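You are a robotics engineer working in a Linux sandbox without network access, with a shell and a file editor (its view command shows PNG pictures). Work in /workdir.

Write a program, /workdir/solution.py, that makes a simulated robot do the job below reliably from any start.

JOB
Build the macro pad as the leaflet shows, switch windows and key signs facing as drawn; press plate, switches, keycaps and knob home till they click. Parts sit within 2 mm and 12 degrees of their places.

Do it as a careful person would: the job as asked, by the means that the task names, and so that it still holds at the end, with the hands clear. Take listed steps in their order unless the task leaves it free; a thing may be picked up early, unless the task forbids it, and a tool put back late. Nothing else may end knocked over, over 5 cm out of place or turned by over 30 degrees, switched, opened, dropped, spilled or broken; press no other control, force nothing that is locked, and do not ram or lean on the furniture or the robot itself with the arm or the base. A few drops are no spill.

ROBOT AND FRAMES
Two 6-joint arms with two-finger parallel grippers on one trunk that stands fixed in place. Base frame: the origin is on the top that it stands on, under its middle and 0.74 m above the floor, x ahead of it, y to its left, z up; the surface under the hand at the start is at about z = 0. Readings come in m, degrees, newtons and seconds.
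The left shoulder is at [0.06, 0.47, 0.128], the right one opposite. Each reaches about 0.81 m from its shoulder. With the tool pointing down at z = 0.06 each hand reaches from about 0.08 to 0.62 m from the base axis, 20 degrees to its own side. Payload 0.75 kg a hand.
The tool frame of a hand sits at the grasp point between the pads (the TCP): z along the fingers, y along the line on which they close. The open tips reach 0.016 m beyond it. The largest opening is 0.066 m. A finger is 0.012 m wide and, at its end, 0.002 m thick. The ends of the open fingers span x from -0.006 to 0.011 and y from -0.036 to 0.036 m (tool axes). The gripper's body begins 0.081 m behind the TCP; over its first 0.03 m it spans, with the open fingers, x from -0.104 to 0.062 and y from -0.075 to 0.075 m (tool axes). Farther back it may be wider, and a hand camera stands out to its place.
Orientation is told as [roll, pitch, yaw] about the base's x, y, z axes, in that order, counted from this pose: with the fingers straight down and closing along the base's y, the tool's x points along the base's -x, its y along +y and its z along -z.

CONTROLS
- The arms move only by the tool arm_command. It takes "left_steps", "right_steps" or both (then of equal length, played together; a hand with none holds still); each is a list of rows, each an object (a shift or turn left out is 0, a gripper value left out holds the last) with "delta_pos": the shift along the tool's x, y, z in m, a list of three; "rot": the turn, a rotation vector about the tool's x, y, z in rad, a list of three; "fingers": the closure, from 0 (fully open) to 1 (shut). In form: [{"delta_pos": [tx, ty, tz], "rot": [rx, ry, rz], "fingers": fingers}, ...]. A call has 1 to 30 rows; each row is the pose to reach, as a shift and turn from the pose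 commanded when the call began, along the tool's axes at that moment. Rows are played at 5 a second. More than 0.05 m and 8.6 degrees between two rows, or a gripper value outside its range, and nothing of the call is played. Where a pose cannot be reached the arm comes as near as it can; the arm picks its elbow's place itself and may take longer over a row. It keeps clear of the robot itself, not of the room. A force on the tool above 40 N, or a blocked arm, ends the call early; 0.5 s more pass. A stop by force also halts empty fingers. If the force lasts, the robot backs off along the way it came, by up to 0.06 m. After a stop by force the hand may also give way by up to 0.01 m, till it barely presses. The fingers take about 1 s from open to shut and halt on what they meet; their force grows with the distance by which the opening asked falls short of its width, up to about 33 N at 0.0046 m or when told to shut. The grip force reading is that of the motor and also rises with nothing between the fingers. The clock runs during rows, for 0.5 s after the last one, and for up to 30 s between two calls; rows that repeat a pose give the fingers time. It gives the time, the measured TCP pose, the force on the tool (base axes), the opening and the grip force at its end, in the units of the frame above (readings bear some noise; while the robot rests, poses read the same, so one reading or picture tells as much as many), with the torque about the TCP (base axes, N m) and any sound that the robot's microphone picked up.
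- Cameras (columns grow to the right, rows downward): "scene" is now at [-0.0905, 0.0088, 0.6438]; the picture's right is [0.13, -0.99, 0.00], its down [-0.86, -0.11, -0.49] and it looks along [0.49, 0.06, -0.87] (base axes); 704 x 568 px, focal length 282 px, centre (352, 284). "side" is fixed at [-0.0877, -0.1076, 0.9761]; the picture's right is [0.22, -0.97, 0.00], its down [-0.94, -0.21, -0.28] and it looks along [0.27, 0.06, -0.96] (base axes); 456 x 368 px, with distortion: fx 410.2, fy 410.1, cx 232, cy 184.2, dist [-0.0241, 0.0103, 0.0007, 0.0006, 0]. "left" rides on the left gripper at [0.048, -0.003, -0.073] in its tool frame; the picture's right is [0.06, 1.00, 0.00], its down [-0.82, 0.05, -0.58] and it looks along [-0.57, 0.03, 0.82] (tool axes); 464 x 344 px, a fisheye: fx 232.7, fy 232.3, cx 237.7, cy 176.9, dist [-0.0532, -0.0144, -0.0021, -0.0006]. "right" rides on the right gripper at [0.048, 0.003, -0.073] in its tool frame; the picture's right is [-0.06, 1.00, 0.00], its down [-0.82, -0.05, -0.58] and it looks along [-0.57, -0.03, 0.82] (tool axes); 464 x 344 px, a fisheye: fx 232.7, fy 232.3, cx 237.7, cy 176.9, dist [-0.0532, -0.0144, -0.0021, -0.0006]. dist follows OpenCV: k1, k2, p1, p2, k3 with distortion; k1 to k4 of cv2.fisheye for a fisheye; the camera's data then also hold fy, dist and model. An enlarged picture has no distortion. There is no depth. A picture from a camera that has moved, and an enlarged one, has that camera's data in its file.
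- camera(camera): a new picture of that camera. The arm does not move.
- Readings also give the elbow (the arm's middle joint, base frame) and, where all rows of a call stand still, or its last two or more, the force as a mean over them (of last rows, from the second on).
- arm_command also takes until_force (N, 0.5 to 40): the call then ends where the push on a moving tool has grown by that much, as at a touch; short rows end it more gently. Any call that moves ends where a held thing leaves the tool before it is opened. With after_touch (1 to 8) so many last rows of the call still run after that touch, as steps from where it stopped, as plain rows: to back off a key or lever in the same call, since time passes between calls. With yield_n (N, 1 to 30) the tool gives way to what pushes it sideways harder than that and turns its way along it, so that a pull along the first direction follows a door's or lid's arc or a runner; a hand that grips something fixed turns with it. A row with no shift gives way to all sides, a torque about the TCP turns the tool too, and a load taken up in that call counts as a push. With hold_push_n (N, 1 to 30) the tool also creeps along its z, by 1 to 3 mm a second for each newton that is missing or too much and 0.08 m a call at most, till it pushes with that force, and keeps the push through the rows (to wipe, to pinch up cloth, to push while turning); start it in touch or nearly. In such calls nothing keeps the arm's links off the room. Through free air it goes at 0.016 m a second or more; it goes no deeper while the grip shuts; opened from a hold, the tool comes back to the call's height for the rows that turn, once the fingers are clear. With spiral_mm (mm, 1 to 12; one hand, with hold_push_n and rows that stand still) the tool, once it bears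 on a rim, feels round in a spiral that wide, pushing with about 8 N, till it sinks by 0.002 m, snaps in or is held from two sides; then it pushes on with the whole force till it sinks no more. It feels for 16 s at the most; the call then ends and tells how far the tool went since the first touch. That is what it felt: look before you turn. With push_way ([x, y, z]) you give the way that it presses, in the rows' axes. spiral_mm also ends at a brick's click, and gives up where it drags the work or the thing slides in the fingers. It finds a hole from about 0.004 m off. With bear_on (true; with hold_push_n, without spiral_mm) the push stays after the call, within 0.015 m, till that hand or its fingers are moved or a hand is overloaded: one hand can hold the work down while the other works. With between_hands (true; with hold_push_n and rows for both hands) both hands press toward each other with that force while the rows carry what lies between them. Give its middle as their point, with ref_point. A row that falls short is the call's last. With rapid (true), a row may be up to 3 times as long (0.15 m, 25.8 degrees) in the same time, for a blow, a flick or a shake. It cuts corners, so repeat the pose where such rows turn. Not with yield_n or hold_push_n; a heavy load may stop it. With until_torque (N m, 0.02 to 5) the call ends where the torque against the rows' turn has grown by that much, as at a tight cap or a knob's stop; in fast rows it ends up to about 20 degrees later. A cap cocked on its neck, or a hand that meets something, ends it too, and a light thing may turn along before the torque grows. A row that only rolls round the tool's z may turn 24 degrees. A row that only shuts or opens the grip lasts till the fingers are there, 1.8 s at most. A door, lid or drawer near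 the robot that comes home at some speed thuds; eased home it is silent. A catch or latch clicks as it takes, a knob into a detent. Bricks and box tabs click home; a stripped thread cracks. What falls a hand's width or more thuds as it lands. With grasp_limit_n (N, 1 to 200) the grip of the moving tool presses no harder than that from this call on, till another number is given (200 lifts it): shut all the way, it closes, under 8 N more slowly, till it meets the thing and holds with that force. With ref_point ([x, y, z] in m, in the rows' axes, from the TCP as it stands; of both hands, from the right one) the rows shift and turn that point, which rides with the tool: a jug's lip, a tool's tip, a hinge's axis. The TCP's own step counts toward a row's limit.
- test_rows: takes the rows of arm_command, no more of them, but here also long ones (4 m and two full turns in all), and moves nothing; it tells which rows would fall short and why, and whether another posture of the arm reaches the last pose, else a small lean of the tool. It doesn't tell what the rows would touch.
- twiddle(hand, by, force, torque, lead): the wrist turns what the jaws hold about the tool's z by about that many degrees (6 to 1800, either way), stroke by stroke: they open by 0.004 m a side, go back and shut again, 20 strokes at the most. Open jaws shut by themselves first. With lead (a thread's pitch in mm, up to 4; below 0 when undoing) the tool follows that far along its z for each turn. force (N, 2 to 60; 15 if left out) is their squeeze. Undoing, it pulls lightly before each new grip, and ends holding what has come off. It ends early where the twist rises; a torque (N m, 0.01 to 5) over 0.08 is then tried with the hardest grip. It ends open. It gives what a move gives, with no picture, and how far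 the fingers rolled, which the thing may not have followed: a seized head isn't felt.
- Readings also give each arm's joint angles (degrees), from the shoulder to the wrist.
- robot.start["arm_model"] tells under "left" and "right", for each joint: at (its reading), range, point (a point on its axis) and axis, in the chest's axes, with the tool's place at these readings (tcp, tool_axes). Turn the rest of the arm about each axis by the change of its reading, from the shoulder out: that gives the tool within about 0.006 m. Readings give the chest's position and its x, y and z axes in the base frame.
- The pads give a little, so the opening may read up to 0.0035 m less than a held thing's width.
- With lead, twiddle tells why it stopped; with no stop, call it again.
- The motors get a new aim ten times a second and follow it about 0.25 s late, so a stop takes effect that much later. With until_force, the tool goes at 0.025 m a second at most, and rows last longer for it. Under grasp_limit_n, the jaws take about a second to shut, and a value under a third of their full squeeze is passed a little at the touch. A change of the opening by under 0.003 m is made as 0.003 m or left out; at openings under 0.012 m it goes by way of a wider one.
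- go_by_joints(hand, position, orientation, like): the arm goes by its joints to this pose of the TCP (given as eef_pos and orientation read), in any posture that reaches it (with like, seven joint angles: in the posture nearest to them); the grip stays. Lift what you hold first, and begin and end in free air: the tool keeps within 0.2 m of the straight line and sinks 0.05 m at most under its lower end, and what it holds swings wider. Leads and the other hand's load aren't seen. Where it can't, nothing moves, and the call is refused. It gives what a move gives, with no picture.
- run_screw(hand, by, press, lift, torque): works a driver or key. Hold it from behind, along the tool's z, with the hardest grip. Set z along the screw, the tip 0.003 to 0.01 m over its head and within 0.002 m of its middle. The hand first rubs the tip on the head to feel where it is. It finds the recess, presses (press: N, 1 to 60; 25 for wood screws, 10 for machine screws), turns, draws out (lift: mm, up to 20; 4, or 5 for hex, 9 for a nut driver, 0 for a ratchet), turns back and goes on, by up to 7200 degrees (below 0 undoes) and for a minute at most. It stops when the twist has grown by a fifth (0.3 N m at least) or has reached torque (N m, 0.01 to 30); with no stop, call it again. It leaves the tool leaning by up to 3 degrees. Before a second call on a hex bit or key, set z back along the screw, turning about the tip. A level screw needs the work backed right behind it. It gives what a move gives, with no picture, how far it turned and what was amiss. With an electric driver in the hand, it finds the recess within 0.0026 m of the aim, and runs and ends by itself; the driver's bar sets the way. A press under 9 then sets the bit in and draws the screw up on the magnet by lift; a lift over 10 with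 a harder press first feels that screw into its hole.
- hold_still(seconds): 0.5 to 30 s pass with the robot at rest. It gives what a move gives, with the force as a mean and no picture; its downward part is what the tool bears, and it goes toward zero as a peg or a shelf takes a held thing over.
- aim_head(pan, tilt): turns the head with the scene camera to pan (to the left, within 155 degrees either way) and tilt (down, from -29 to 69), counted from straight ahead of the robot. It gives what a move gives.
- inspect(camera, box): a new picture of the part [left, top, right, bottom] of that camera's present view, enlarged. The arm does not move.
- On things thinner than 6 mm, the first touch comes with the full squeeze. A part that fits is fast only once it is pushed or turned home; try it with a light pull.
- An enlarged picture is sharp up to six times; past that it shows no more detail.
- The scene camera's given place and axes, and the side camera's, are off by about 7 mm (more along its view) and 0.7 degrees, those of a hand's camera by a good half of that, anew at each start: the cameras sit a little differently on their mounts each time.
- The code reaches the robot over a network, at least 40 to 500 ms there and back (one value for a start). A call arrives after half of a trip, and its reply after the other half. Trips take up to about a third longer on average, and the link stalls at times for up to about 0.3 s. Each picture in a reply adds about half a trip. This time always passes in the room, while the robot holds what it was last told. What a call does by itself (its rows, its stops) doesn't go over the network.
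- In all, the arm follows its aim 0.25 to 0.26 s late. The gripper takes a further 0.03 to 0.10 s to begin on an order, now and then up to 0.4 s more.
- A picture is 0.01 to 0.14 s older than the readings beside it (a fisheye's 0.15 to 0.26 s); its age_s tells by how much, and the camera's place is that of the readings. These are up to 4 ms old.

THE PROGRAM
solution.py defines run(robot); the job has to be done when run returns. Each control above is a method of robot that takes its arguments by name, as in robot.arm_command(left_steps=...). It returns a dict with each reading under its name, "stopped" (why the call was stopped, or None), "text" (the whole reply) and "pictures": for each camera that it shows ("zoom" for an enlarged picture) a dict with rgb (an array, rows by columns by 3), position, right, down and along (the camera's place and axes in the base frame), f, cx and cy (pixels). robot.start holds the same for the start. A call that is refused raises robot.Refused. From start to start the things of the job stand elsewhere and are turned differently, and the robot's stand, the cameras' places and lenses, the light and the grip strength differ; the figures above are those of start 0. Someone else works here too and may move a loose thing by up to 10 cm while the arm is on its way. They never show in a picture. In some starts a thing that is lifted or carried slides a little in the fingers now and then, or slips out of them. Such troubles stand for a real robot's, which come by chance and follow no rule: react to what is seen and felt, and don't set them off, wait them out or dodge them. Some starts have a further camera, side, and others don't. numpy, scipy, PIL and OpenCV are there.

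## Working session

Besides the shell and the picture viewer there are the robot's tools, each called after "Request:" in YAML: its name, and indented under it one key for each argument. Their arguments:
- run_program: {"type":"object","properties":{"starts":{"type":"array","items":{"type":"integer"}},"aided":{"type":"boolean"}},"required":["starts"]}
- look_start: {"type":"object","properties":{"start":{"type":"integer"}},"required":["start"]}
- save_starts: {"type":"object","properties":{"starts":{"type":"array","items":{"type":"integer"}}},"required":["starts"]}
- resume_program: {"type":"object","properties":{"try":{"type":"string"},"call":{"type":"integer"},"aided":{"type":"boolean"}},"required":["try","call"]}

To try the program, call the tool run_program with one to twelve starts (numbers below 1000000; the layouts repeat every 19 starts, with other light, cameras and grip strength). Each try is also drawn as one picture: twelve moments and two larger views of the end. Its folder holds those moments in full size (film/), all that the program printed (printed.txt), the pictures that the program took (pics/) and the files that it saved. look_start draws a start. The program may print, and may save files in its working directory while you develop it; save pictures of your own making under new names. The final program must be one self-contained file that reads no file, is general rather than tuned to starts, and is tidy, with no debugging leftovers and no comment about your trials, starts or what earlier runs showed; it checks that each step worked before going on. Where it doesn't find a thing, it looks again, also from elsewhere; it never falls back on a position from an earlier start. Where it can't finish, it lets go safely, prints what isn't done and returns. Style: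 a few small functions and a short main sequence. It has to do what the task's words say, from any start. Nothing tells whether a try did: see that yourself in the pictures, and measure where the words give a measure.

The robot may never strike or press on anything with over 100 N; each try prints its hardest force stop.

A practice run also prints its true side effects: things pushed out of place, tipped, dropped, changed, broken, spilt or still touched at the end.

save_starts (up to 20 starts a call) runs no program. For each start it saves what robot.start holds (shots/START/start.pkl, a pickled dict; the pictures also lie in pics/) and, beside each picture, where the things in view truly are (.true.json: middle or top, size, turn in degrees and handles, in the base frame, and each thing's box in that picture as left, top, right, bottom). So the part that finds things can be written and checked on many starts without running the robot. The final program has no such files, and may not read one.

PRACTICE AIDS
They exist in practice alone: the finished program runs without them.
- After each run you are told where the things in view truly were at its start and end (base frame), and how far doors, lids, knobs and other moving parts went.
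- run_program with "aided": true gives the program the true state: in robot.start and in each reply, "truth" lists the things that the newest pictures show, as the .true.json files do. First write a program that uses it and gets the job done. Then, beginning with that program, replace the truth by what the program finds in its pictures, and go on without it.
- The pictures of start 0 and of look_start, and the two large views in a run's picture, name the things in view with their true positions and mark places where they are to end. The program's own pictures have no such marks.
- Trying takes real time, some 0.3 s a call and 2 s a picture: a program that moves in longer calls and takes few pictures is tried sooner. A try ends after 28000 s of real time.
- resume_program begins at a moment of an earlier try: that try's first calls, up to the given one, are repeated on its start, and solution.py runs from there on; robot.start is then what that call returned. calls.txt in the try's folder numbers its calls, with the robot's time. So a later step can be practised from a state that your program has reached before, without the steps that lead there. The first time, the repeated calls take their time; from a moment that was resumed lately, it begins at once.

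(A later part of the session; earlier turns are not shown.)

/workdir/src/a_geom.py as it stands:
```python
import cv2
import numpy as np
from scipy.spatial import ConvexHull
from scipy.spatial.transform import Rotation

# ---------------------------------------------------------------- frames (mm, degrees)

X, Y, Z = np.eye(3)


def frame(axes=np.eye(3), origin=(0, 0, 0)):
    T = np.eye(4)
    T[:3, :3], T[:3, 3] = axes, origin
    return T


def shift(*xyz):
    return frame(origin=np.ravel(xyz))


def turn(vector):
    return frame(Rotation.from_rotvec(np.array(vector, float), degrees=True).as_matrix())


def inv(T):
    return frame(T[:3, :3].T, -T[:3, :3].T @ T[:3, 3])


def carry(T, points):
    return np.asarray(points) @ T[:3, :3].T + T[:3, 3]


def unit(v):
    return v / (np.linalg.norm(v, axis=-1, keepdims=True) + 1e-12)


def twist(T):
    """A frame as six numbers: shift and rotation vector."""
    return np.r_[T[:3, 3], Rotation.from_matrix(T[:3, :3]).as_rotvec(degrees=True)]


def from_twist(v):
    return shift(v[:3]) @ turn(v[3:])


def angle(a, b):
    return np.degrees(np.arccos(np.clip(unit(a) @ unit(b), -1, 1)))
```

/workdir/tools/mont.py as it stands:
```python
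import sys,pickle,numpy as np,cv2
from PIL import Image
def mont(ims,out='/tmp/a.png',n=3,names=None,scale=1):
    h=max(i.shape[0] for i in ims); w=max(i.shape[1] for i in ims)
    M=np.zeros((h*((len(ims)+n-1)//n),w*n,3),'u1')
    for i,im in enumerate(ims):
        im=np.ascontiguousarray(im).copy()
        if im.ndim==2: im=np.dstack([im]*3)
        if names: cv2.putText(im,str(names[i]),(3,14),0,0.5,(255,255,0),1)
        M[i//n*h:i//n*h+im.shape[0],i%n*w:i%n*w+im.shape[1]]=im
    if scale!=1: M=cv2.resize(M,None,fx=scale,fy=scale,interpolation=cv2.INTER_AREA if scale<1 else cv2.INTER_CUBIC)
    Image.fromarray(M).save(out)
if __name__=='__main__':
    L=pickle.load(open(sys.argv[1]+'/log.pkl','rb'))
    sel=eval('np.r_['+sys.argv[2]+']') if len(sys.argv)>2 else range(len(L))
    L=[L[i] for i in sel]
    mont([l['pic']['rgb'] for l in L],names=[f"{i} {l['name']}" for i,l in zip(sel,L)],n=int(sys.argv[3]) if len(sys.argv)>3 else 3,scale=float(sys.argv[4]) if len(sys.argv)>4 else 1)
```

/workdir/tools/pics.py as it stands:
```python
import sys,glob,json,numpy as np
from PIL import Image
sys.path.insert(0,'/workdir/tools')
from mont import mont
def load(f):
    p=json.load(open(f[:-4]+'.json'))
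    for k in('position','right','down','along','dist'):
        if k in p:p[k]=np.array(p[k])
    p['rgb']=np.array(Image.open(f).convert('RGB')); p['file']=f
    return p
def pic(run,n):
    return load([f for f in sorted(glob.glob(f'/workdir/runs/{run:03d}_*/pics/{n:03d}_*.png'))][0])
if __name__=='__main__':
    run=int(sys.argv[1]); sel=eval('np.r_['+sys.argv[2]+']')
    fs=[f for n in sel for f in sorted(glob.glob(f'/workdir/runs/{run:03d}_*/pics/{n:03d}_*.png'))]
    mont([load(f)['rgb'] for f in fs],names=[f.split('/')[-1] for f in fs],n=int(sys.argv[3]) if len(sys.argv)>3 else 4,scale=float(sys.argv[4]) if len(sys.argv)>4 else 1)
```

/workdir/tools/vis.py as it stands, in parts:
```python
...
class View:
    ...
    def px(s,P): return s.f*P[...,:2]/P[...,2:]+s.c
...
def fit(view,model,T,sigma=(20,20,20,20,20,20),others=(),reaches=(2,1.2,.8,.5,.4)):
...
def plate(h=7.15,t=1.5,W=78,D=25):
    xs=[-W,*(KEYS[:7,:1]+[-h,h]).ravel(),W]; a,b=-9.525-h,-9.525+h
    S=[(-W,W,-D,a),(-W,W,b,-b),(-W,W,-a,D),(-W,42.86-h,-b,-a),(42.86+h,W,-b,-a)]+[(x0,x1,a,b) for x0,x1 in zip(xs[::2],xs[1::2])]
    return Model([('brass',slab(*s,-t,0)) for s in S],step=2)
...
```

Request:
run_program:
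  starts: [29,30,31,32,33,34,35,36,37]
  aided: true

```text
start 29: the program ran to its end; ended at 8 s after 11 calls; force stops 0; side effects: none; picture: runs/014_start29/film.png
truly, at the start (base frame, m): green circuit board middle [0.157, 0.252, 0.021], turned -144.0 degrees; brass switch plate middle [0.3, 0.195, 0.018], turned -90.0 degrees; red pad switch middle [0.347, 0.061, 0.019], turned 79.0 degrees; red pad switch middle [0.309, -0.019, 0.019], turned -131.0 degrees; red pad switch middle [0.386, -0.216, 0.009], turned 150.0 degrees; red pad switch middle [0.392, -0.286, 0.008], turned -4.0 degrees; blue pad switch middle [0.307, -0.073, 0.019], turned 91.0 degrees; blue pad switch middle [0.313, -0.135, 0.019], turned -130.0 degrees; blue pad switch middle [0.34, -0.094, 0.019], turned -9.0 degrees; blue pad switch middle [0.272, -0.336, 0.008], turned -95.0 degrees; white pad keycap middle [0.104, -0.178, 0.006], turned 50.0 degrees; green pad keycap middle [0.093, -0.066, 0.006], turned 123.0 degrees; teal pad keycap middle [0.066, -0.284, 0.006], turned -177.0 degrees; purple pad keycap middle [0.155, 0.019, 0.016], turned -171.0 degrees; red pad keycap middle [0.187, -0.289, 0.016], turned 121.0 degrees; yellow pad keycap middle [0.212, -0.229, 0.016], turned -42.0 degrees
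truly, at the end (base frame, m): green circuit board middle [0.157, 0.252, 0.021], turned -144.0 degrees; brass switch plate middle [0.3, 0.195, 0.018], turned -90.0 degrees; red pad switch middle [0.347, 0.061, 0.019], turned 79.0 degrees; red pad switch middle [0.309, -0.019, 0.019], turned -131.0 degrees; red pad switch middle [0.386, -0.216, 0.009], turned 150.0 degrees; red pad switch middle [0.392, -0.286, 0.008], turned -4.0 degrees; blue pad switch middle [0.307, -0.073, 0.019], turned 91.0 degrees; blue pad switch middle [0.313, -0.135, 0.019], turned -130.0 degrees; blue pad switch middle [0.34, -0.094, 0.019], turned -9.0 degrees; blue pad switch middle [0.272, -0.336, 0.008], turned -95.0 degrees; white pad keycap middle [0.104, -0.178, 0.006], turned 50.0 degrees; green pad keycap middle [0.093, -0.066, 0.006], turned 123.0 degrees; teal pad keycap middle [0.066, -0.284, 0.006], turned -177.0 degrees; purple pad keycap middle [0.155, 0.019, 0.016], turned -171.0 degrees; red pad keycap middle [0.187, -0.289, 0.016], turned 121.0 degrees; yellow pad keycap middle [0.212, -0.229, 0.016], turned -42.0 degrees

start 30: the program ran to its end; ended at 10 s after 11 calls; force stops 0; side effects: none; picture: runs/014_start30/film.png
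truly, at the start (base frame, m): green circuit board middle [0.218, 0.224, 0.027], turned 119.0 degrees; brass switch plate middle [0.3, 0.195, 0.018], turned -90.0 degrees; red pad switch middle [0.31, 0.018, 0.019], turned 130.0 degrees; red pad switch middle [0.369, -0.162, 0.019], turned 176.0 degrees; red pad switch middle [0.359, 0.024, 0.019], turned 92.0 degrees; red pad switch middle [0.266, -0.254, 0.019], turned -49.0 degrees; blue pad switch middle [0.384, 0.162, 0.009], turned -58.0 degrees; blue pad switch middle [0.314, -0.095, 0.019], turned 124.0 degrees; blue pad switch middle [0.278, -0.158, 0.018], turned -120.0 degrees; blue pad switch middle [0.255, -0.194, 0.019], turned -146.0 degrees; white pad keycap middle [-0.001, -0.12, 0.006], turned -38.0 degrees; green pad keycap middle [0.057, -0.067, 0.006], turned -106.0 degrees; teal pad keycap middle [0.248, -0.314, 0.006], turned -153.0 degrees; purple pad keycap middle [0.114, 0.045, 0.006], turned -29.0 degrees; red pad keycap middle [0.191, -0.257, 0.016], turned -174.0 degrees; yellow pad keycap middle [0.147, 0.07, 0.016], turned -150.0 degrees
truly, at the end (base frame, m): green circuit board middle [0.218, 0.224, 0.027], turned 119.0 degrees; brass switch plate middle [0.3, 0.195, 0.018], turned -90.0 degrees; red pad switch middle [0.31, 0.018, 0.019], turned 130.0 degrees; red pad switch middle [0.369, -0.162, 0.019], turned 176.0 degrees; red pad switch middle [0.359, 0.024, 0.019], turned 92.0 degrees; red pad switch middle [0.266, -0.254, 0.019], turned -49.0 degrees; blue pad switch middle [0.384, 0.162, 0.009], turned -58.0 degrees; blue pad switch middle [0.314, -0.095, 0.019], turned 124.0 degrees; blue pad switch middle [0.278, -0.158, 0.018], turned -120.0 degrees; blue pad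 switch middle [0.255, -0.194, 0.019], turned -146.0 degrees; white pad keycap middle [-0.001, -0.12, 0.006], turned -38.0 degrees; green pad keycap middle [0.057, -0.067, 0.006], turned -106.0 degrees; teal pad keycap middle [0.248, -0.314, 0.006], turned -153.0 degrees; purple pad keycap middle [0.114, 0.045, 0.006], turned -29.0 degrees; red pad keycap middle [0.191, -0.257, 0.016], turned -174.0 degrees; yellow pad keycap middle [0.147, 0.07, 0.016], turned -150.0 degrees

start 31: the program ran to its end; ended at 7 s after 11 calls; force stops 0; side effects: none; picture: runs/014_start31/film.png
truly, at the start (base frame, m): green circuit board middle [0.202, 0.242, 0.021], turned 116.0 degrees; brass switch plate middle [0.35, 0.195, 0.018], turned -90.0 degrees; red pad switch middle [0.438, 0.092, 0.007], turned 3.0 degrees; red pad switch middle [0.417, -0.055, 0.019], turned -17.0 degrees; red pad switch middle [0.349, 0.037, 0.019], turned -155.0 degrees; red pad switch middle [0.455, -0.287, 0.007], turned -178.0 degrees; blue pad switch middle [0.357, -0.064, 0.019], turned 139.0 degrees; blue pad switch middle [0.344, -0.03, 0.019], turned -114.0 degrees; blue pad switch middle [0.435, 0.034, 0.009], turned -173.0 degrees; blue pad switch middle [0.361, -0.285, 0.019], turned -33.0 degrees; white pad keycap middle [0.228, -0.124, 0.016], turned 88.0 degrees; green pad keycap middle [0.214, -0.029, 0.016], turned -61.0 degrees; teal pad keycap middle [0.142, -0.325, 0.006], turned -120.0 degrees; purple pad keycap middle [0.203, 0.131, 0.016], turned -44.0 degrees; red pad keycap middle [0.183, -0.277, 0.012], turned -42.0 degrees; yellow pad keycap middle [0.192, -0.196, 0.016], turned 122.0 degrees
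truly, at the end (base frame, m): green circuit board middle [0.202, 0.242, 0.021], turned 116.0 degrees; brass switch plate middle [0.35, 0.195, 0.018], turned -90.0 degrees; red pad switch middle [0.438, 0.092, 0.007], turned 3.0 degrees; red pad switch middle [0.417, -0.055, 0.019], turned -17.0 degrees; red pad switch middle [0.349, 0.037, 0.019], turned -155.0 degrees; red pad switch middle [0.455, -0.287, 0.007], turned -178.0 degrees; blue pad switch middle [0.357, -0.064, 0.019], turned 139.0 degrees; blue pad switch middle [0.344, -0.03, 0.019], turned -114.0 degrees; blue pad switch middle [0.435, 0.034, 0.009], turned -173.0 degrees; blue pad switch middle [0.361, -0.285, 0.019], turned -33.0 degrees; white pad keycap middle [0.228, -0.124, 0.016], turned 88.0 degrees; green pad keycap middle [0.214, -0.029, 0.016], turned -61.0 degrees; teal pad keycap middle [0.142, -0.325, 0.006], turned -120.0 degrees; purple pad keycap middle [0.203, 0.131, 0.016], turned -44.0 degrees; red pad keycap middle [0.183, -0.277, 0.012], turned -42.0 degrees; yellow pad keycap middle [0.192, -0.196, 0.016], turned 122.0 degrees

start 32: the program ran to its end; ended at 6 s after 11 calls; force stops 0; side effects: none; picture: runs/014_start32/film.png
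truly, at the start (base frame, m): green circuit board middle [0.157, 0.268, 0.023], turned 158.0 degrees; brass switch plate middle [0.3, 0.195, 0.018], turned -90.0 degrees; red pad switch middle [0.331, -0.179, 0.019], turned -46.0 degrees; red pad switch middle [0.34, -0.09, 0.019], turned -159.0 degrees; red pad switch middle [0.361, -0.025, 0.019], turned 155.0 degrees; red pad switch middle [0.329, -0.283, 0.019], turned 163.0 degrees; blue pad switch middle [0.327, -0.006, 0.019], turned 151.0 degrees; blue pad switch middle [0.298, -0.102, 0.019], turned -15.0 degrees; blue pad switch middle [0.274, -0.154, 0.017], turned -144.0 degrees; blue pad switch middle [0.275, -0.258, 0.019], turned -168.0 degrees; white pad keycap middle [0.175, -0.018, 0.016], turned 83.0 degrees; green pad keycap middle [0.237, -0.216, 0.016], turned -96.0 degrees; teal pad keycap middle [0.096, -0.345, 0.006], turned 173.0 degrees; purple pad keycap middle [0.146, 0.117, 0.016], turned 42.0 degrees; red pad keycap middle [0.201, -0.329, 0.006], turned 84.0 degrees; yellow pad keycap middle [0.148, -0.072, 0.016], turned -9.0 degrees
truly, at the end (base frame, m): green circuit board middle [0.157, 0.268, 0.023], turned 158.0 degrees; brass switch plate middle [0.3, 0.195, 0.018], turned -90.0 degrees; red pad switch middle [0.331, -0.179, 0.019], turned -46.0 degrees; red pad switch middle [0.34, -0.09, 0.019], turned -159.0 degrees; red pad switch middle [0.361, -0.025, 0.019], turned 155.0 degrees; red pad switch middle [0.329, -0.283, 0.019], turned 163.0 degrees; blue pad switch middle [0.327, -0.006, 0.019], turned 151.0 degrees; blue pad switch middle [0.298, -0.102, 0.019], turned -15.0 degrees; blue pad switch middle [0.274, -0.154, 0.017], turned -144.0 degrees; blue pad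 switch middle [0.275, -0.258, 0.019], turned -168.0 degrees; white pad keycap middle [0.175, -0.018, 0.016], turned 83.0 degrees; green pad keycap middle [0.237, -0.216, 0.016], turned -96.0 degrees; teal pad keycap middle [0.096, -0.345, 0.006], turned 173.0 degrees; purple pad keycap middle [0.146, 0.117, 0.016], turned 42.0 degrees; red pad keycap middle [0.201, -0.329, 0.006], turned 84.0 degrees; yellow pad keycap middle [0.148, -0.072, 0.016], turned -9.0 degrees

start 33: the program ran to its end; ended at 6 s after 11 calls; force stops 0; side effects: none; picture: runs/014_start33/film.png
truly, at the start (base frame, m): green circuit board middle [0.188, 0.169, 0.021], turned 108.0 degrees; brass switch plate middle [0.35, 0.245, 0.018], turned -90.0 degrees; red pad switch middle [0.36, -0.03, 0.019], turned -6.0 degrees; red pad switch middle [0.412, -0.095, 0.019], turned -17.0 degrees; red pad switch middle [0.354, 0.006, 0.019], turned 100.0 degrees; red pad switch middle [0.413, -0.18, 0.019], turned 92.0 degrees; blue pad switch middle [0.402, 0.085, 0.019], turned 41.0 degrees; blue pad switch middle [0.453, -0.156, 0.007], turned 150.0 degrees; blue pad switch middle [0.432, -0.001, 0.009], turned -79.0 degrees; blue pad switch middle [0.295, -0.28, 0.007], turned -54.0 degrees; white pad keycap middle [0.16, -0.02, 0.006], turned 6.0 degrees; green pad keycap middle [0.136, -0.153, 0.006], turned -89.0 degrees; teal pad keycap middle [0.136, -0.219, 0.006], turned -41.0 degrees; purple pad keycap middle [0.225, -0.165, 0.016], turned 159.0 degrees; red pad keycap middle [0.227, -0.281, 0.006], turned -52.0 degrees; yellow pad keycap middle [0.196, 0.006, 0.016], turned -33.0 degrees
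truly, at the end (base frame, m): green circuit board middle [0.188, 0.169, 0.021], turned 108.0 degrees; brass switch plate middle [0.35, 0.245, 0.018], turned -90.0 degrees; red pad switch middle [0.36, -0.03, 0.019], turned -6.0 degrees; red pad switch middle [0.412, -0.095, 0.019], turned -17.0 degrees; red pad switch middle [0.354, 0.006, 0.019], turned 100.0 degrees; red pad switch middle [0.413, -0.18, 0.019], turned 92.0 degrees; blue pad switch middle [0.402, 0.085, 0.019], turned 41.0 degrees; blue pad switch middle [0.453, -0.156, 0.007], turned 150.0 degrees; blue pad switch middle [0.432, -0.001, 0.009], turned -79.0 degrees; blue pad switch middle [0.295, -0.28, 0.007], turned -54.0 degrees; white pad keycap middle [0.16, -0.02, 0.006], turned 6.0 degrees; green pad keycap middle [0.136, -0.153, 0.006], turned -89.0 degrees; teal pad keycap middle [0.136, -0.219, 0.006], turned -41.0 degrees; purple pad keycap middle [0.225, -0.165, 0.016], turned 159.0 degrees; red pad keycap middle [0.227, -0.281, 0.006], turned -52.0 degrees; yellow pad keycap middle [0.196, 0.006, 0.016], turned -33.0 degrees

start 34: the program ran to its end; ended at 8 s after 11 calls; force stops 0; side effects: none; picture: runs/014_start34/film.png
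truly, at the start (base frame, m): green circuit board middle [0.265, 0.229, 0.027], turned 51.0 degrees; brass switch plate middle [0.35, 0.195, 0.018], turned -90.0 degrees; red pad switch middle [0.388, 0.088, 0.019], turned -25.0 degrees; red pad switch middle [0.325, -0.181, 0.018], turned 99.0 degrees; red pad switch middle [0.45, -0.177, 0.008], turned -35.0 degrees; red pad switch middle [0.409, -0.253, 0.018], turned 152.0 degrees; blue pad switch middle [0.419, -0.096, 0.019], turned -65.0 degrees; blue pad switch middle [0.411, -0.063, 0.019], turned -21.0 degrees; blue pad switch middle [0.359, -0.059, 0.019], turned 78.0 degrees; blue pad switch middle [0.33, -0.228, 0.019], turned 44.0 degrees; white pad keycap middle [0.222, -0.062, 0.016], turned -82.0 degrees; green pad keycap middle [0.216, -0.105, 0.016], turned 52.0 degrees; teal pad keycap middle [0.206, -0.271, 0.016], turned 154.0 degrees; purple pad keycap middle [0.274, -0.2, 0.016], turned 94.0 degrees; red pad keycap middle [0.16, -0.316, 0.006], turned 72.0 degrees; yellow pad keycap middle [0.162, -0.113, 0.006], turned -143.0 degrees
truly, at the end (base frame, m): green circuit board middle [0.265, 0.229, 0.027], turned 51.0 degrees; brass switch plate middle [0.35, 0.195, 0.018], turned -90.0 degrees; red pad switch middle [0.388, 0.088, 0.019], turned -25.0 degrees; red pad switch middle [0.325, -0.181, 0.018], turned 99.0 degrees; red pad switch middle [0.45, -0.177, 0.008], turned -35.0 degrees; red pad switch middle [0.409, -0.253, 0.018], turned 152.0 degrees; blue pad switch middle [0.419, -0.096, 0.019], turned -65.0 degrees; blue pad switch middle [0.411, -0.063, 0.019], turned -21.0 degrees; blue pad switch middle [0.359, -0.059, 0.019], turned 78.0 degrees; blue pad switch middle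 [0.33, -0.228, 0.019], turned 44.0 degrees; white pad keycap middle [0.222, -0.062, 0.016], turned -82.0 degrees; green pad keycap middle [0.216, -0.105, 0.016], turned 52.0 degrees; teal pad keycap middle [0.206, -0.271, 0.016], turned 154.0 degrees; purple pad keycap middle [0.274, -0.2, 0.016], turned 94.0 degrees; red pad keycap middle [0.16, -0.316, 0.006], turned 72.0 degrees; yellow pad keycap middle [0.162, -0.113, 0.006], turned -143.0 degrees

start 35: the program ran to its end; ended at 7 s after 11 calls; force stops 0; side effects: none; picture: runs/014_start35/film.png
truly, at the start (base frame, m): green circuit board middle [0.205, 0.267, 0.023], turned 35.0 degrees; brass switch plate middle [0.35, 0.245, 0.018], turned -90.0 degrees; red pad switch middle [0.344, 0.055, 0.019], turned -46.0 degrees; red pad switch middle [0.375, -0.162, 0.019], turned -57.0 degrees; red pad switch middle [0.348, 0.0, 0.019], turned 146.0 degrees; red pad switch middle [0.4, -0.295, 0.008], turned -112.0 degrees; blue pad switch middle [0.437, 0.049, 0.009], turned 49.0 degrees; blue pad switch middle [0.418, 0.092, 0.019], turned 24.0 degrees; blue pad switch middle [0.353, 0.101, 0.019], turned -180.0 degrees; blue pad switch middle [0.375, -0.207, 0.018], turned -94.0 degrees; white pad keycap middle [0.092, -0.112, 0.006], turned -166.0 degrees; green pad keycap middle [0.234, 0.044, 0.016], turned 166.0 degrees; teal pad keycap middle [0.137, -0.245, 0.006], turned -121.0 degrees; purple pad keycap middle [0.204, 0.144, 0.016], turned 25.0 degrees; red pad keycap middle [0.219, -0.271, 0.006], turned -132.0 degrees; yellow pad keycap middle [0.211, -0.01, 0.016], turned -141.0 degrees
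truly, at the end (base frame, m): green circuit board middle [0.205, 0.267, 0.023], turned 35.0 degrees; brass switch plate middle [0.35, 0.245, 0.018], turned -90.0 degrees; red pad switch middle [0.344, 0.055, 0.019], turned -46.0 degrees; red pad switch middle [0.375, -0.162, 0.019], turned -57.0 degrees; red pad switch middle [0.348, 0.0, 0.019], turned 146.0 degrees; red pad switch middle [0.4, -0.295, 0.008], turned -112.0 degrees; blue pad switch middle [0.437, 0.049, 0.009], turned 49.0 degrees; blue pad switch middle [0.418, 0.092, 0.019], turned 24.0 degrees; blue pad switch middle [0.353, 0.101, 0.019], turned -180.0 degrees; blue pad switch middle [0.375, -0.207, 0.018], turned -94.0 degrees; white pad keycap middle [0.092, -0.112, 0.006], turned -166.0 degrees; green pad keycap middle [0.234, 0.044, 0.016], turned 166.0 degrees; teal pad keycap middle [0.137, -0.245, 0.006], turned -121.0 degrees; purple pad keycap middle [0.204, 0.144, 0.016], turned 25.0 degrees; red pad keycap middle [0.219, -0.271, 0.006], turned -132.0 degrees; yellow pad keycap middle [0.211, -0.01, 0.016], turned -141.0 degrees

start 36: the program ran to its end; ended at 6 s after 11 calls; force stops 0; side effects: none; picture: runs/014_start36/film.png
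truly, at the start (base frame, m): green circuit board middle [0.089, 0.223, 0.021], turned 177.0 degrees; brass switch plate middle [0.25, 0.245, 0.018], turned -90.0 degrees; red pad switch middle [0.314, -0.029, 0.019], turned 171.0 degrees; red pad switch middle [0.228, -0.152, 0.019], turned -167.0 degrees; red pad switch middle [0.269, -0.055, 0.018], turned 132.0 degrees; red pad switch middle [0.293, -0.175, 0.024], turned 91.0 degrees; blue pad switch middle [0.332, 0.034, 0.009], turned 75.0 degrees; blue pad switch middle [0.249, -0.122, 0.021], turned -90.0 degrees; blue pad switch middle [0.335, 0.108, 0.009], turned 24.0 degrees; blue pad switch middle [0.248, -0.249, 0.008], turned 180.0 degrees; white pad keycap middle [0.118, 0.02, 0.016], turned -134.0 degrees; green pad keycap middle [0.09, -0.042, 0.016], turned -143.0 degrees; teal pad keycap middle [0.072, -0.26, 0.006], turned 15.0 degrees; purple pad keycap middle [0.193, 0.206, 0.016], turned -26.0 degrees; red pad keycap middle [0.12, -0.296, 0.006], turned 137.0 degrees; yellow pad keycap middle [0.102, 0.091, 0.016], turned 39.0 degrees
truly, at the end (base frame, m): green circuit board middle [0.089, 0.223, 0.021], turned 177.0 degrees; brass switch plate middle [0.25, 0.245, 0.018], turned -90.0 degrees; red pad switch middle [0.314, -0.029, 0.019], turned 171.0 degrees; red pad switch middle [0.228, -0.152, 0.019], turned -167.0 degrees; red pad switch middle [0.269, -0.055, 0.018], turned 132.0 degrees; red pad switch middle [0.293, -0.175, 0.024], turned 91.0 degrees; blue pad switch middle [0.332, 0.034, 0.009], turned 75.0 degrees; blue pad switch middle [0.249, -0.122, 0.021], turned -90.0 degrees; blue pad switch middle [0.335, 0.108, 0.009], turned 24.0 degrees; blue pad switch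 middle [0.248, -0.249, 0.008], turned 180.0 degrees; white pad keycap middle [0.118, 0.02, 0.016], turned -134.0 degrees; green pad keycap middle [0.09, -0.042, 0.016], turned -143.0 degrees; teal pad keycap middle [0.072, -0.26, 0.006], turned 15.0 degrees; purple pad keycap middle [0.193, 0.206, 0.016], turned -26.0 degrees; red pad keycap middle [0.12, -0.296, 0.006], turned 137.0 degrees; yellow pad keycap middle [0.102, 0.091, 0.016], turned 39.0 degrees

start 37: the program ran to its end; ended at 6 s after 11 calls; force stops 0; side effects: none; picture: runs/014_start37/film.png
truly, at the start (base frame, m): green circuit board middle [0.226, 0.229, 0.025], turned -14.0 degrees; brass switch plate middle [0.35, 0.245, 0.018], turned -90.0 degrees; red pad switch middle [0.433, -0.043, 0.009], turned -60.0 degrees; red pad switch middle [0.44, -0.135, 0.009], turned 100.0 degrees; red pad switch middle [0.374, -0.078, 0.018], turned 173.0 degrees; red pad switch middle [0.432, -0.24, 0.008], turned 0.0 degrees; blue pad switch middle [0.368, 0.025, 0.019], turned -106.0 degrees; blue pad switch middle [0.343, -0.048, 0.018], turned -88.0 degrees; blue pad switch middle [0.415, 0.04, 0.019], turned -114.0 degrees; blue pad switch middle [0.327, -0.239, 0.019], turned 139.0 degrees; white pad keycap middle [0.272, -0.166, 0.016], turned -67.0 degrees; green pad keycap middle [0.116, -0.04, 0.006], turned -101.0 degrees; teal pad keycap middle [0.051, -0.208, 0.006], turned 100.0 degrees; purple pad keycap middle [0.228, 0.017, 0.016], turned 10.0 degrees; red pad keycap middle [0.202, -0.311, 0.006], turned -113.0 degrees; yellow pad keycap middle [0.201, -0.134, 0.016], turned 146.0 degrees
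truly, at the end (base frame, m): green circuit board middle [0.226, 0.229, 0.025], turned -14.0 degrees; brass switch plate middle [0.35, 0.245, 0.018], turned -90.0 degrees; red pad switch middle [0.433, -0.043, 0.009], turned -60.0 degrees; red pad switch middle [0.44, -0.135, 0.009], turned 100.0 degrees; red pad switch middle [0.374, -0.078, 0.018], turned 173.0 degrees; red pad switch middle [0.432, -0.24, 0.008], turned 0.0 degrees; blue pad switch middle [0.368, 0.025, 0.019], turned -106.0 degrees; blue pad switch middle [0.343, -0.048, 0.018], turned -88.0 degrees; blue pad switch middle [0.415, 0.04, 0.019], turned -114.0 degrees; blue pad switch middle [0.327, -0.239, 0.019], turned 139.0 degrees; white pad keycap middle [0.272, -0.166, 0.016], turned -67.0 degrees; green pad keycap middle [0.116, -0.04, 0.006], turned -101.0 degrees; teal pad keycap middle [0.051, -0.208, 0.006], turned 100.0 degrees; purple pad keycap middle [0.228, 0.017, 0.016], turned 10.0 degrees; red pad keycap middle [0.202, -0.311, 0.006], turned -113.0 degrees; yellow pad keycap middle [0.201, -0.134, 0.016], turned 146.0 degrees
```

```bash
cd /workdir && export OMP_NUM_THREADS=1 && cat > tools/sv.py <<'E'
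import pickle,glob,numpy as np,cv2,sys
sys.path.insert(0,'/workdir/tools')
from mont import mont
def survey(n):
    L=pickle.load(open(glob.glob(f'/workdir/runs/01[34]_start{n}/log.pkl')[0],'rb'))
    tiles=[l['pic'] for l in L if l['name']=='tile']
    cx=max(t['cx'] for t in tiles); cy=max(t['cy'] for t in tiles); f=tiles[0]['f']
    W=int(max(cx-t['cx'] for t in tiles))+704; H=int(max(cy-t['cy'] for t in tiles))+568
    M=np.zeros((H,W,3),'u1')
    for t in tiles:
        cv2.warpAffine(t['rgb'],np.array([[1,0,cx-t['cx']],[0,1,cy-t['cy']]]),(W,H),M,cv2.INTER_LINEAR,cv2.BORDER_TRANSPARENT)
    return dict(tiles[0],rgb=M,cx=cx,cy=cy),L[0]['truth'],L
if __name__=='__main__':
    mont([survey(n)[2][-1]['pic']['rgb'][200:,100:] for n in range(19,38)],n=4,scale=.7,names=range(19,38))
    p,t,L=survey(31); print([(l['pic']['f'],l['pic']['cx'],l['pic']['cy']) for l in L]); from PIL import Image; Image.fromarray(p['rgb']).save('/tmp/b.png')
E
python tools/sv.py
```

```text
[(277.1, 352.0, 284.0), (1380.4, 1017.2, 438.5), (1380.4, 349.5, 438.5), (1380.4, -318.1, 438.5), (1380.4, 1017.2, -109.6), (1380.4, 349.5, -109.6), (1380.4, -318.1, -109.6), (1380.4, 210.0, 817.1)]
```

View /tmp/a.png

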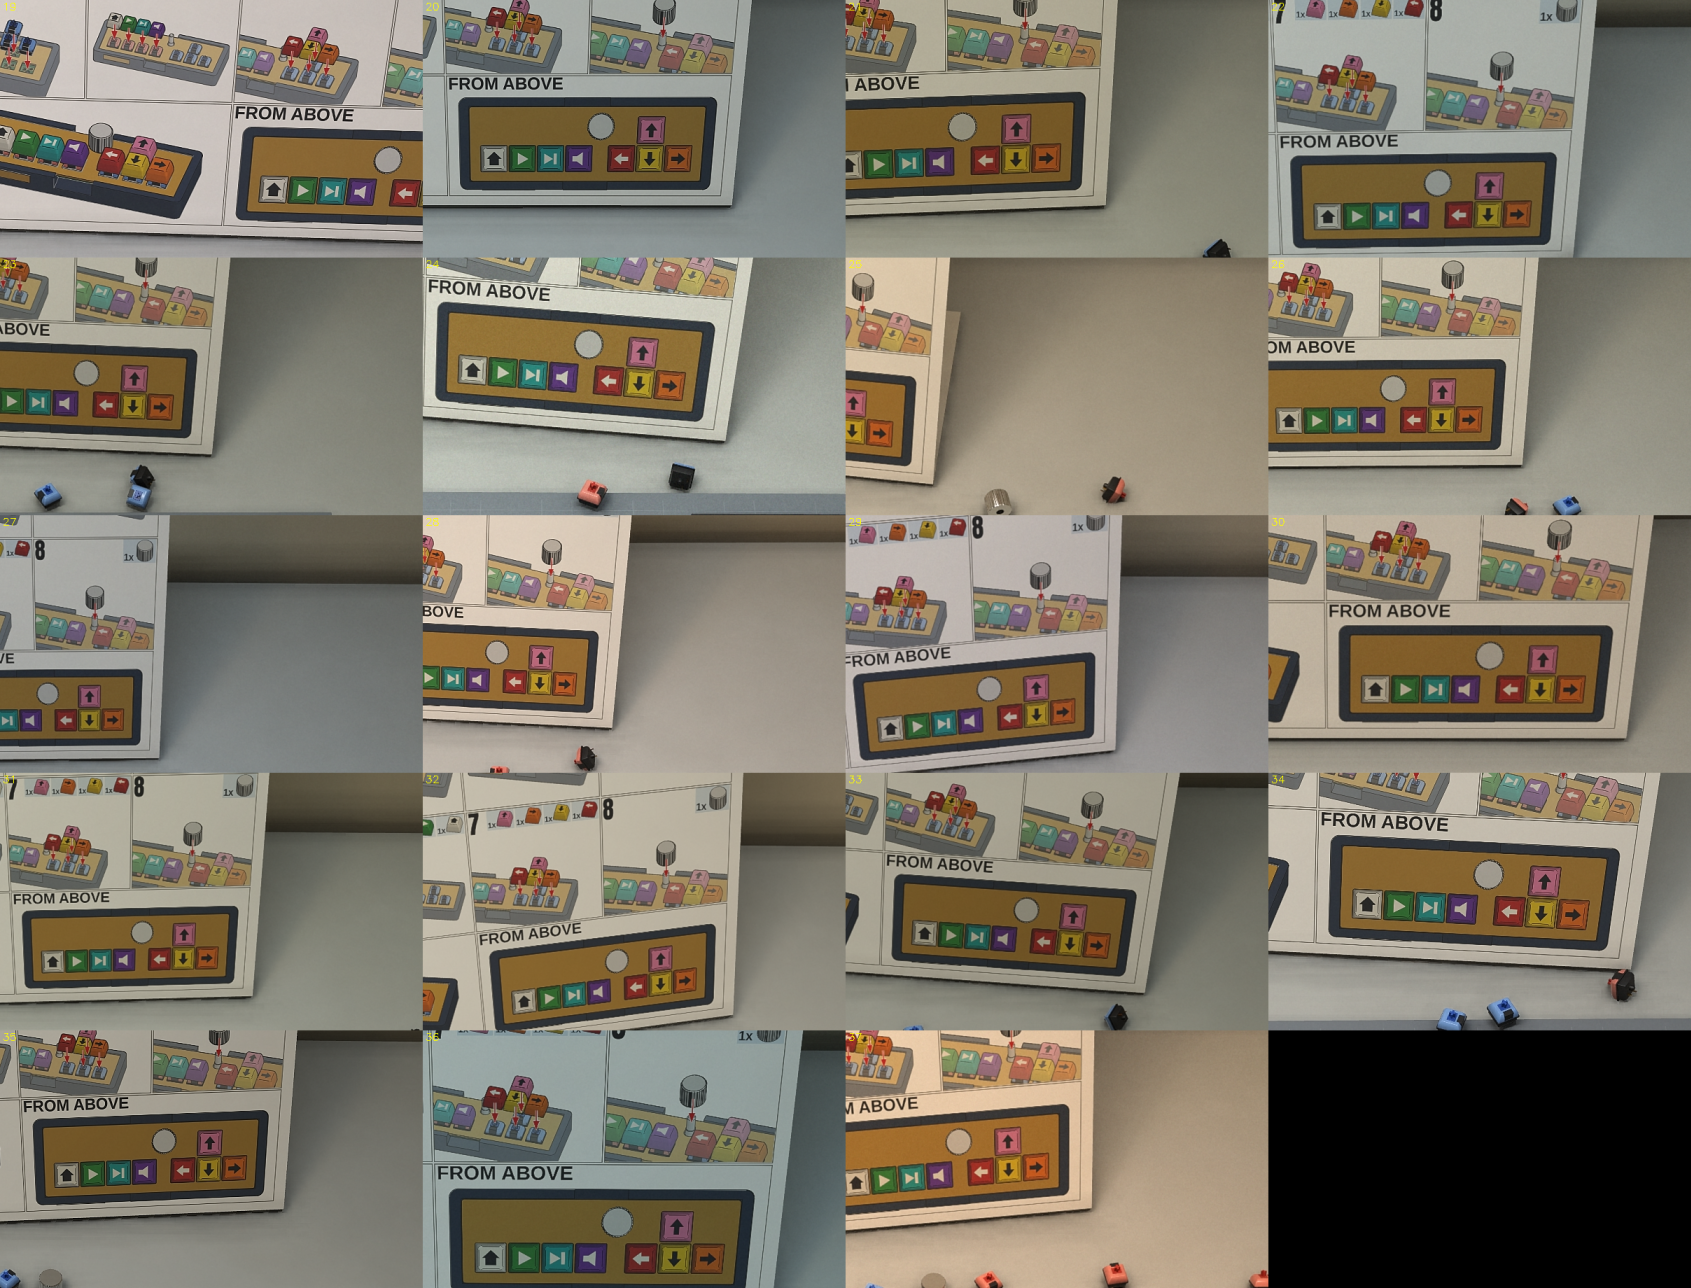

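View /tmp/b.png

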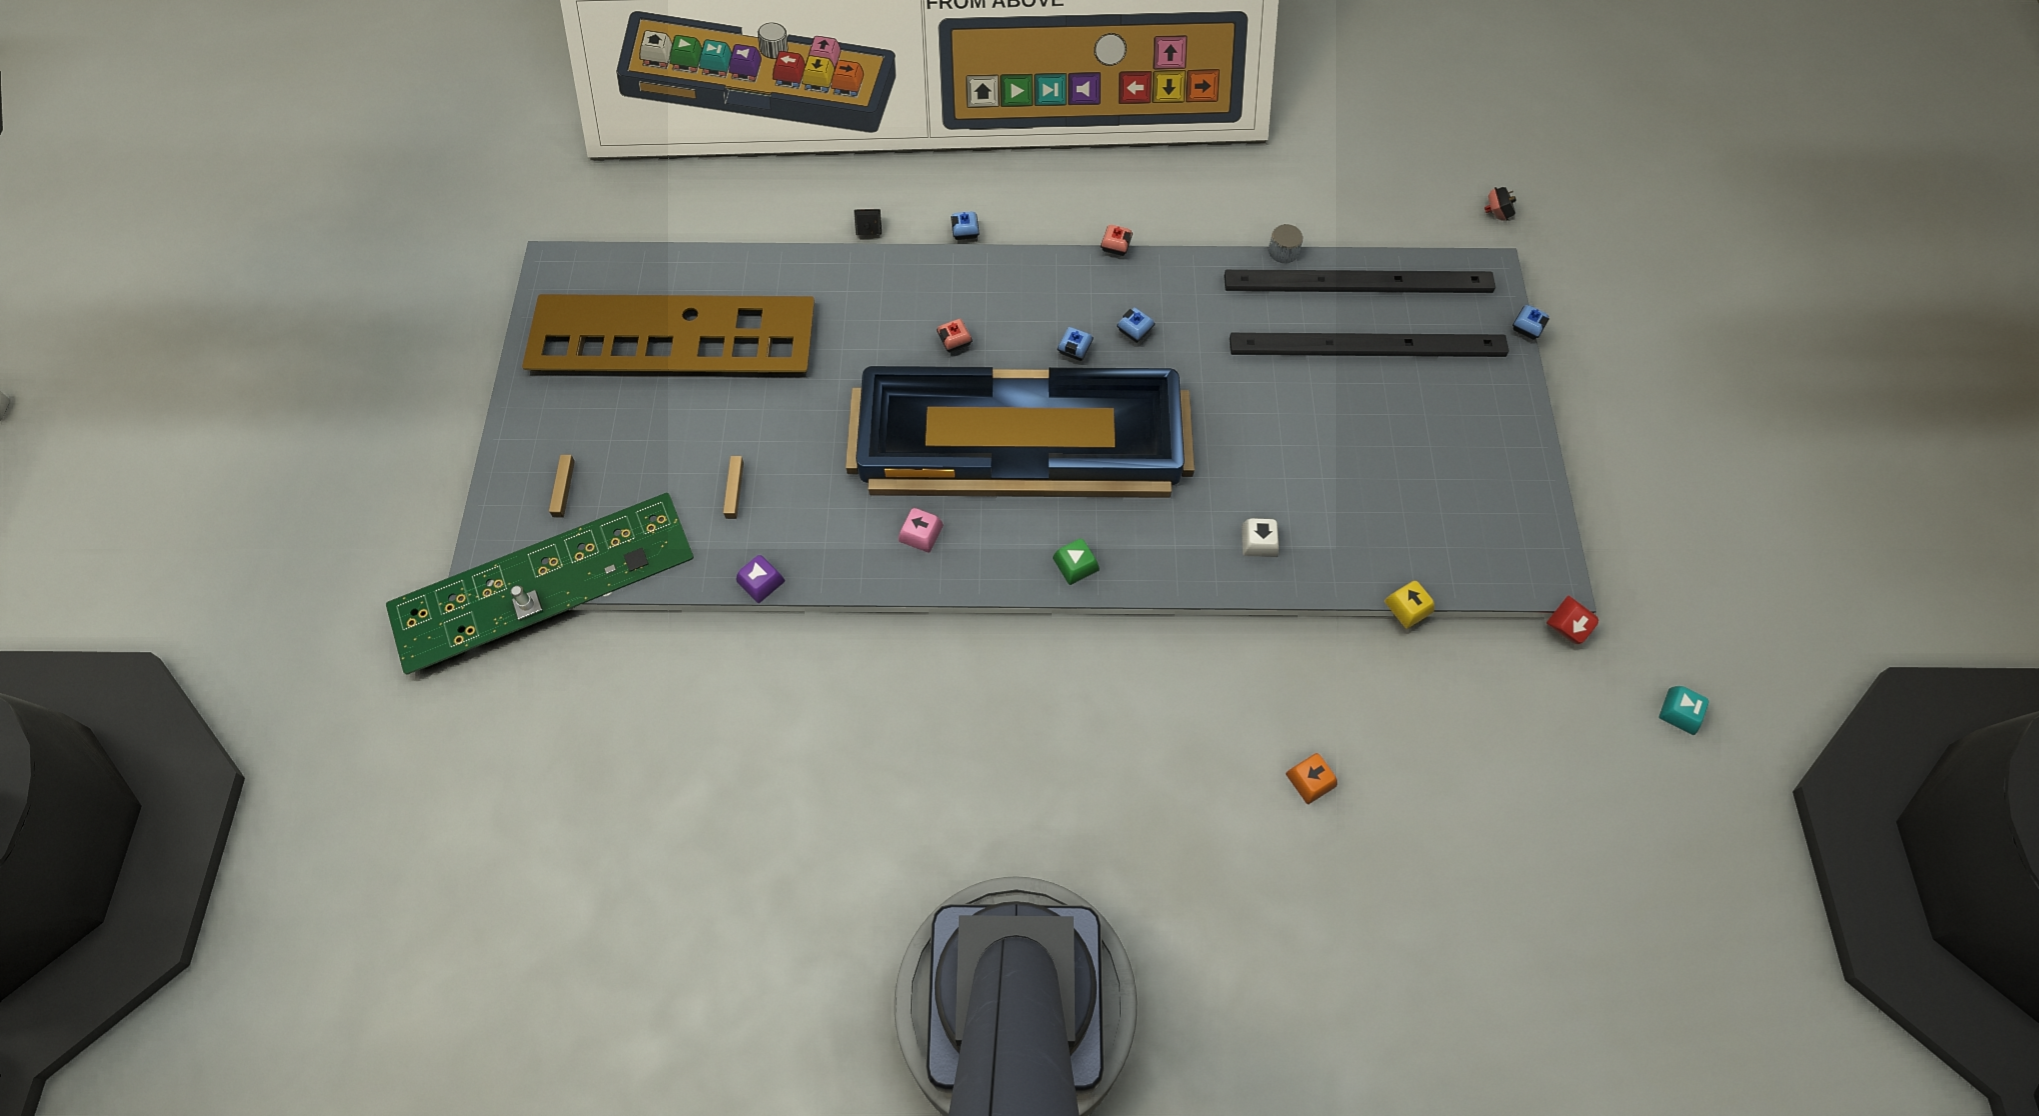

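```bash
cd /workdir && export OMP_NUM_THREADS=1 && cat > /tmp/m.py <<'E'
exec(open('tools/vis.py').read())
from sv import survey
from PIL import Image
np.set_printoptions(precision=1,suppress=True,linewidth=170)
PL=plate()
def rect(v,T,z,x0,x1,y0,y1,s):
    xs,ys=np.meshgrid(np.arange(x0,x1,1/s),np.arange(y1,y0,-1/s)); P=np.stack([xs,ys,0*xs+z],-1)
    uv=v.px(carry(T,P)).astype('f4'); return cv2.remap(v.rgb,uv[...,0],uv[...,1],cv2.INTER_CUBIC)
p,t,L=survey(31); v=View(p); c=1000*np.array(t[1]['centre'])
T=inv(v.T)@shift(c[0],c[1],19)@turn(-90*Z)
T,q,_,_=fit(v,PL,T,sigma=(20,20,3,.3,.3,1),reaches=(14,8,4,2,1.5)); print(q,twist(v.T@T))
J=T@shift(195,-60,-9)
im=rect(v,J,0,-320,320,-130,130,3)
for x in range(-300,301,50): cv2.line(im,((x+320)*3,0),((x+320)*3,12),(255,0,0),1); cv2.putText(im,str(x),((x+320)*3-10,25),0,.45,(255,0,0))
for y in range(-100,101,50): cv2.line(im,(0,(130-y)*3),(12,(130-y)*3),(255,0,0),1); cv2.putText(im,str(y),(14,(130-y)*3+4),0,.45,(255,0,0))
Image.fromarray(im).save('/tmp/a.png')
E
python /tmp/m.py
```

```text
0.8731057599336889 [345.2 192.9  11.6  -0.2   0.  -90.6]
```

View /tmp/a.png

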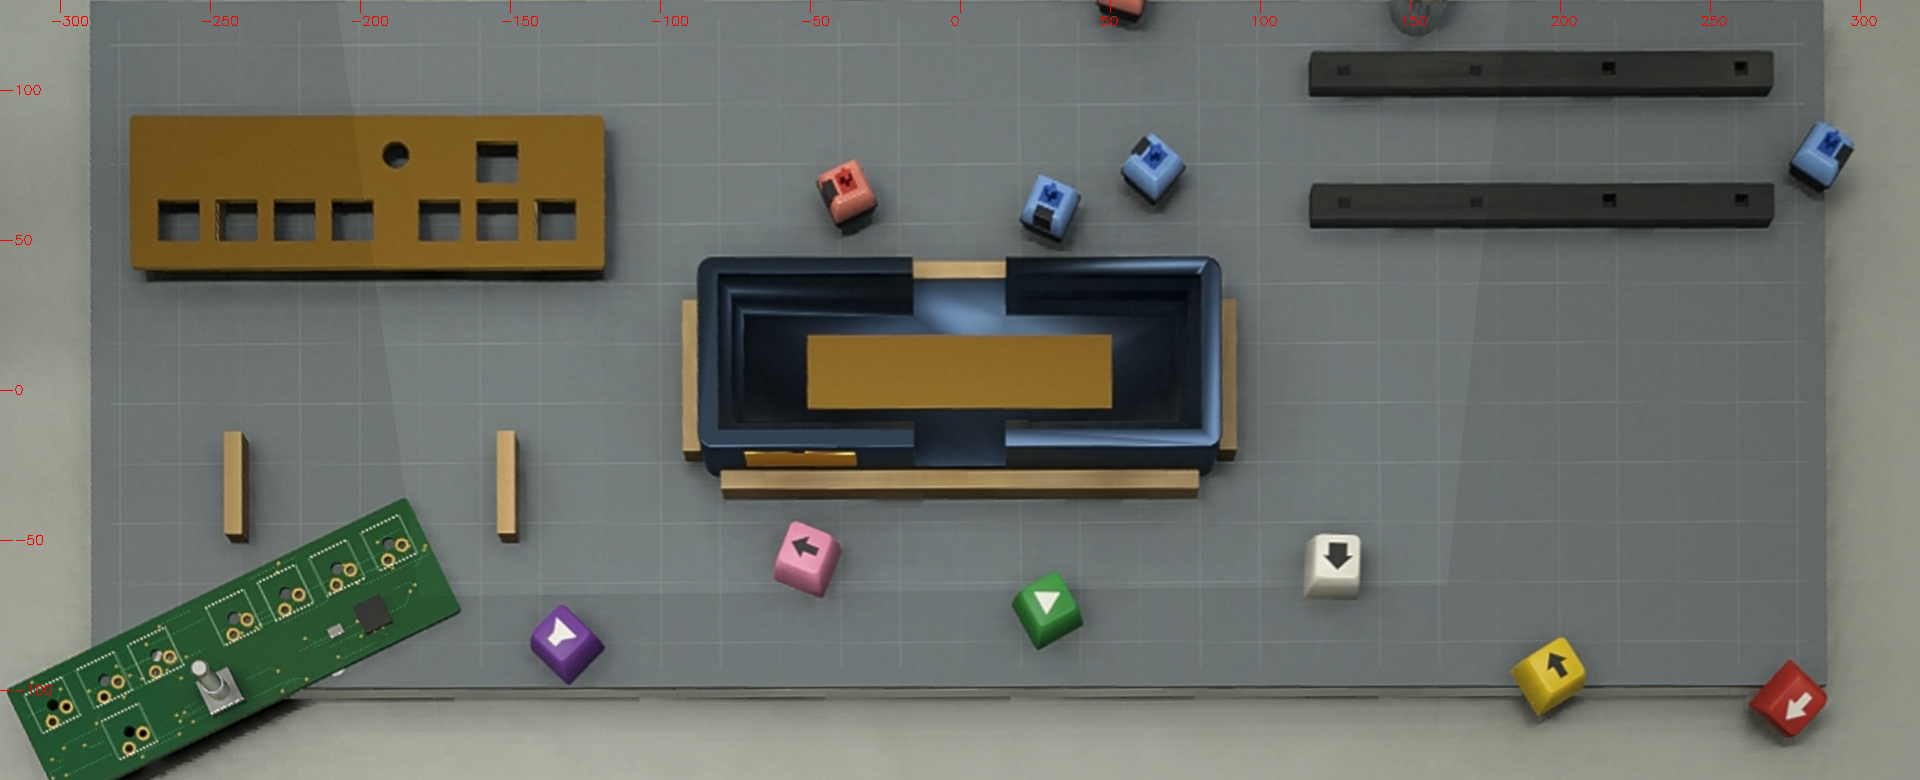

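```bash
cd /workdir && export OMP_NUM_THREADS=1 && cat > /tmp/m.py <<'E'
exec(open('tools/vis.py').read())
ims=[]
for n,b in((20,(50,250,250,450)),(21,(80,60,280,260)),(20,(50,60,250,260))):
    im=pic(7,n)['rgb'][b[1]:b[3],b[0]:b[2]].astype('f4')
    im=cv2.GaussianBlur(im,(0,0),.7); im=np.clip((im-10)/80,0,1)**.7*255
    ims.append(cv2.resize(im.astype('u1'),None,fx=3,fy=3,interpolation=cv2.INTER_CUBIC))
mont(ims)
E
python /tmp/m.py
```

```text
(no output)
```

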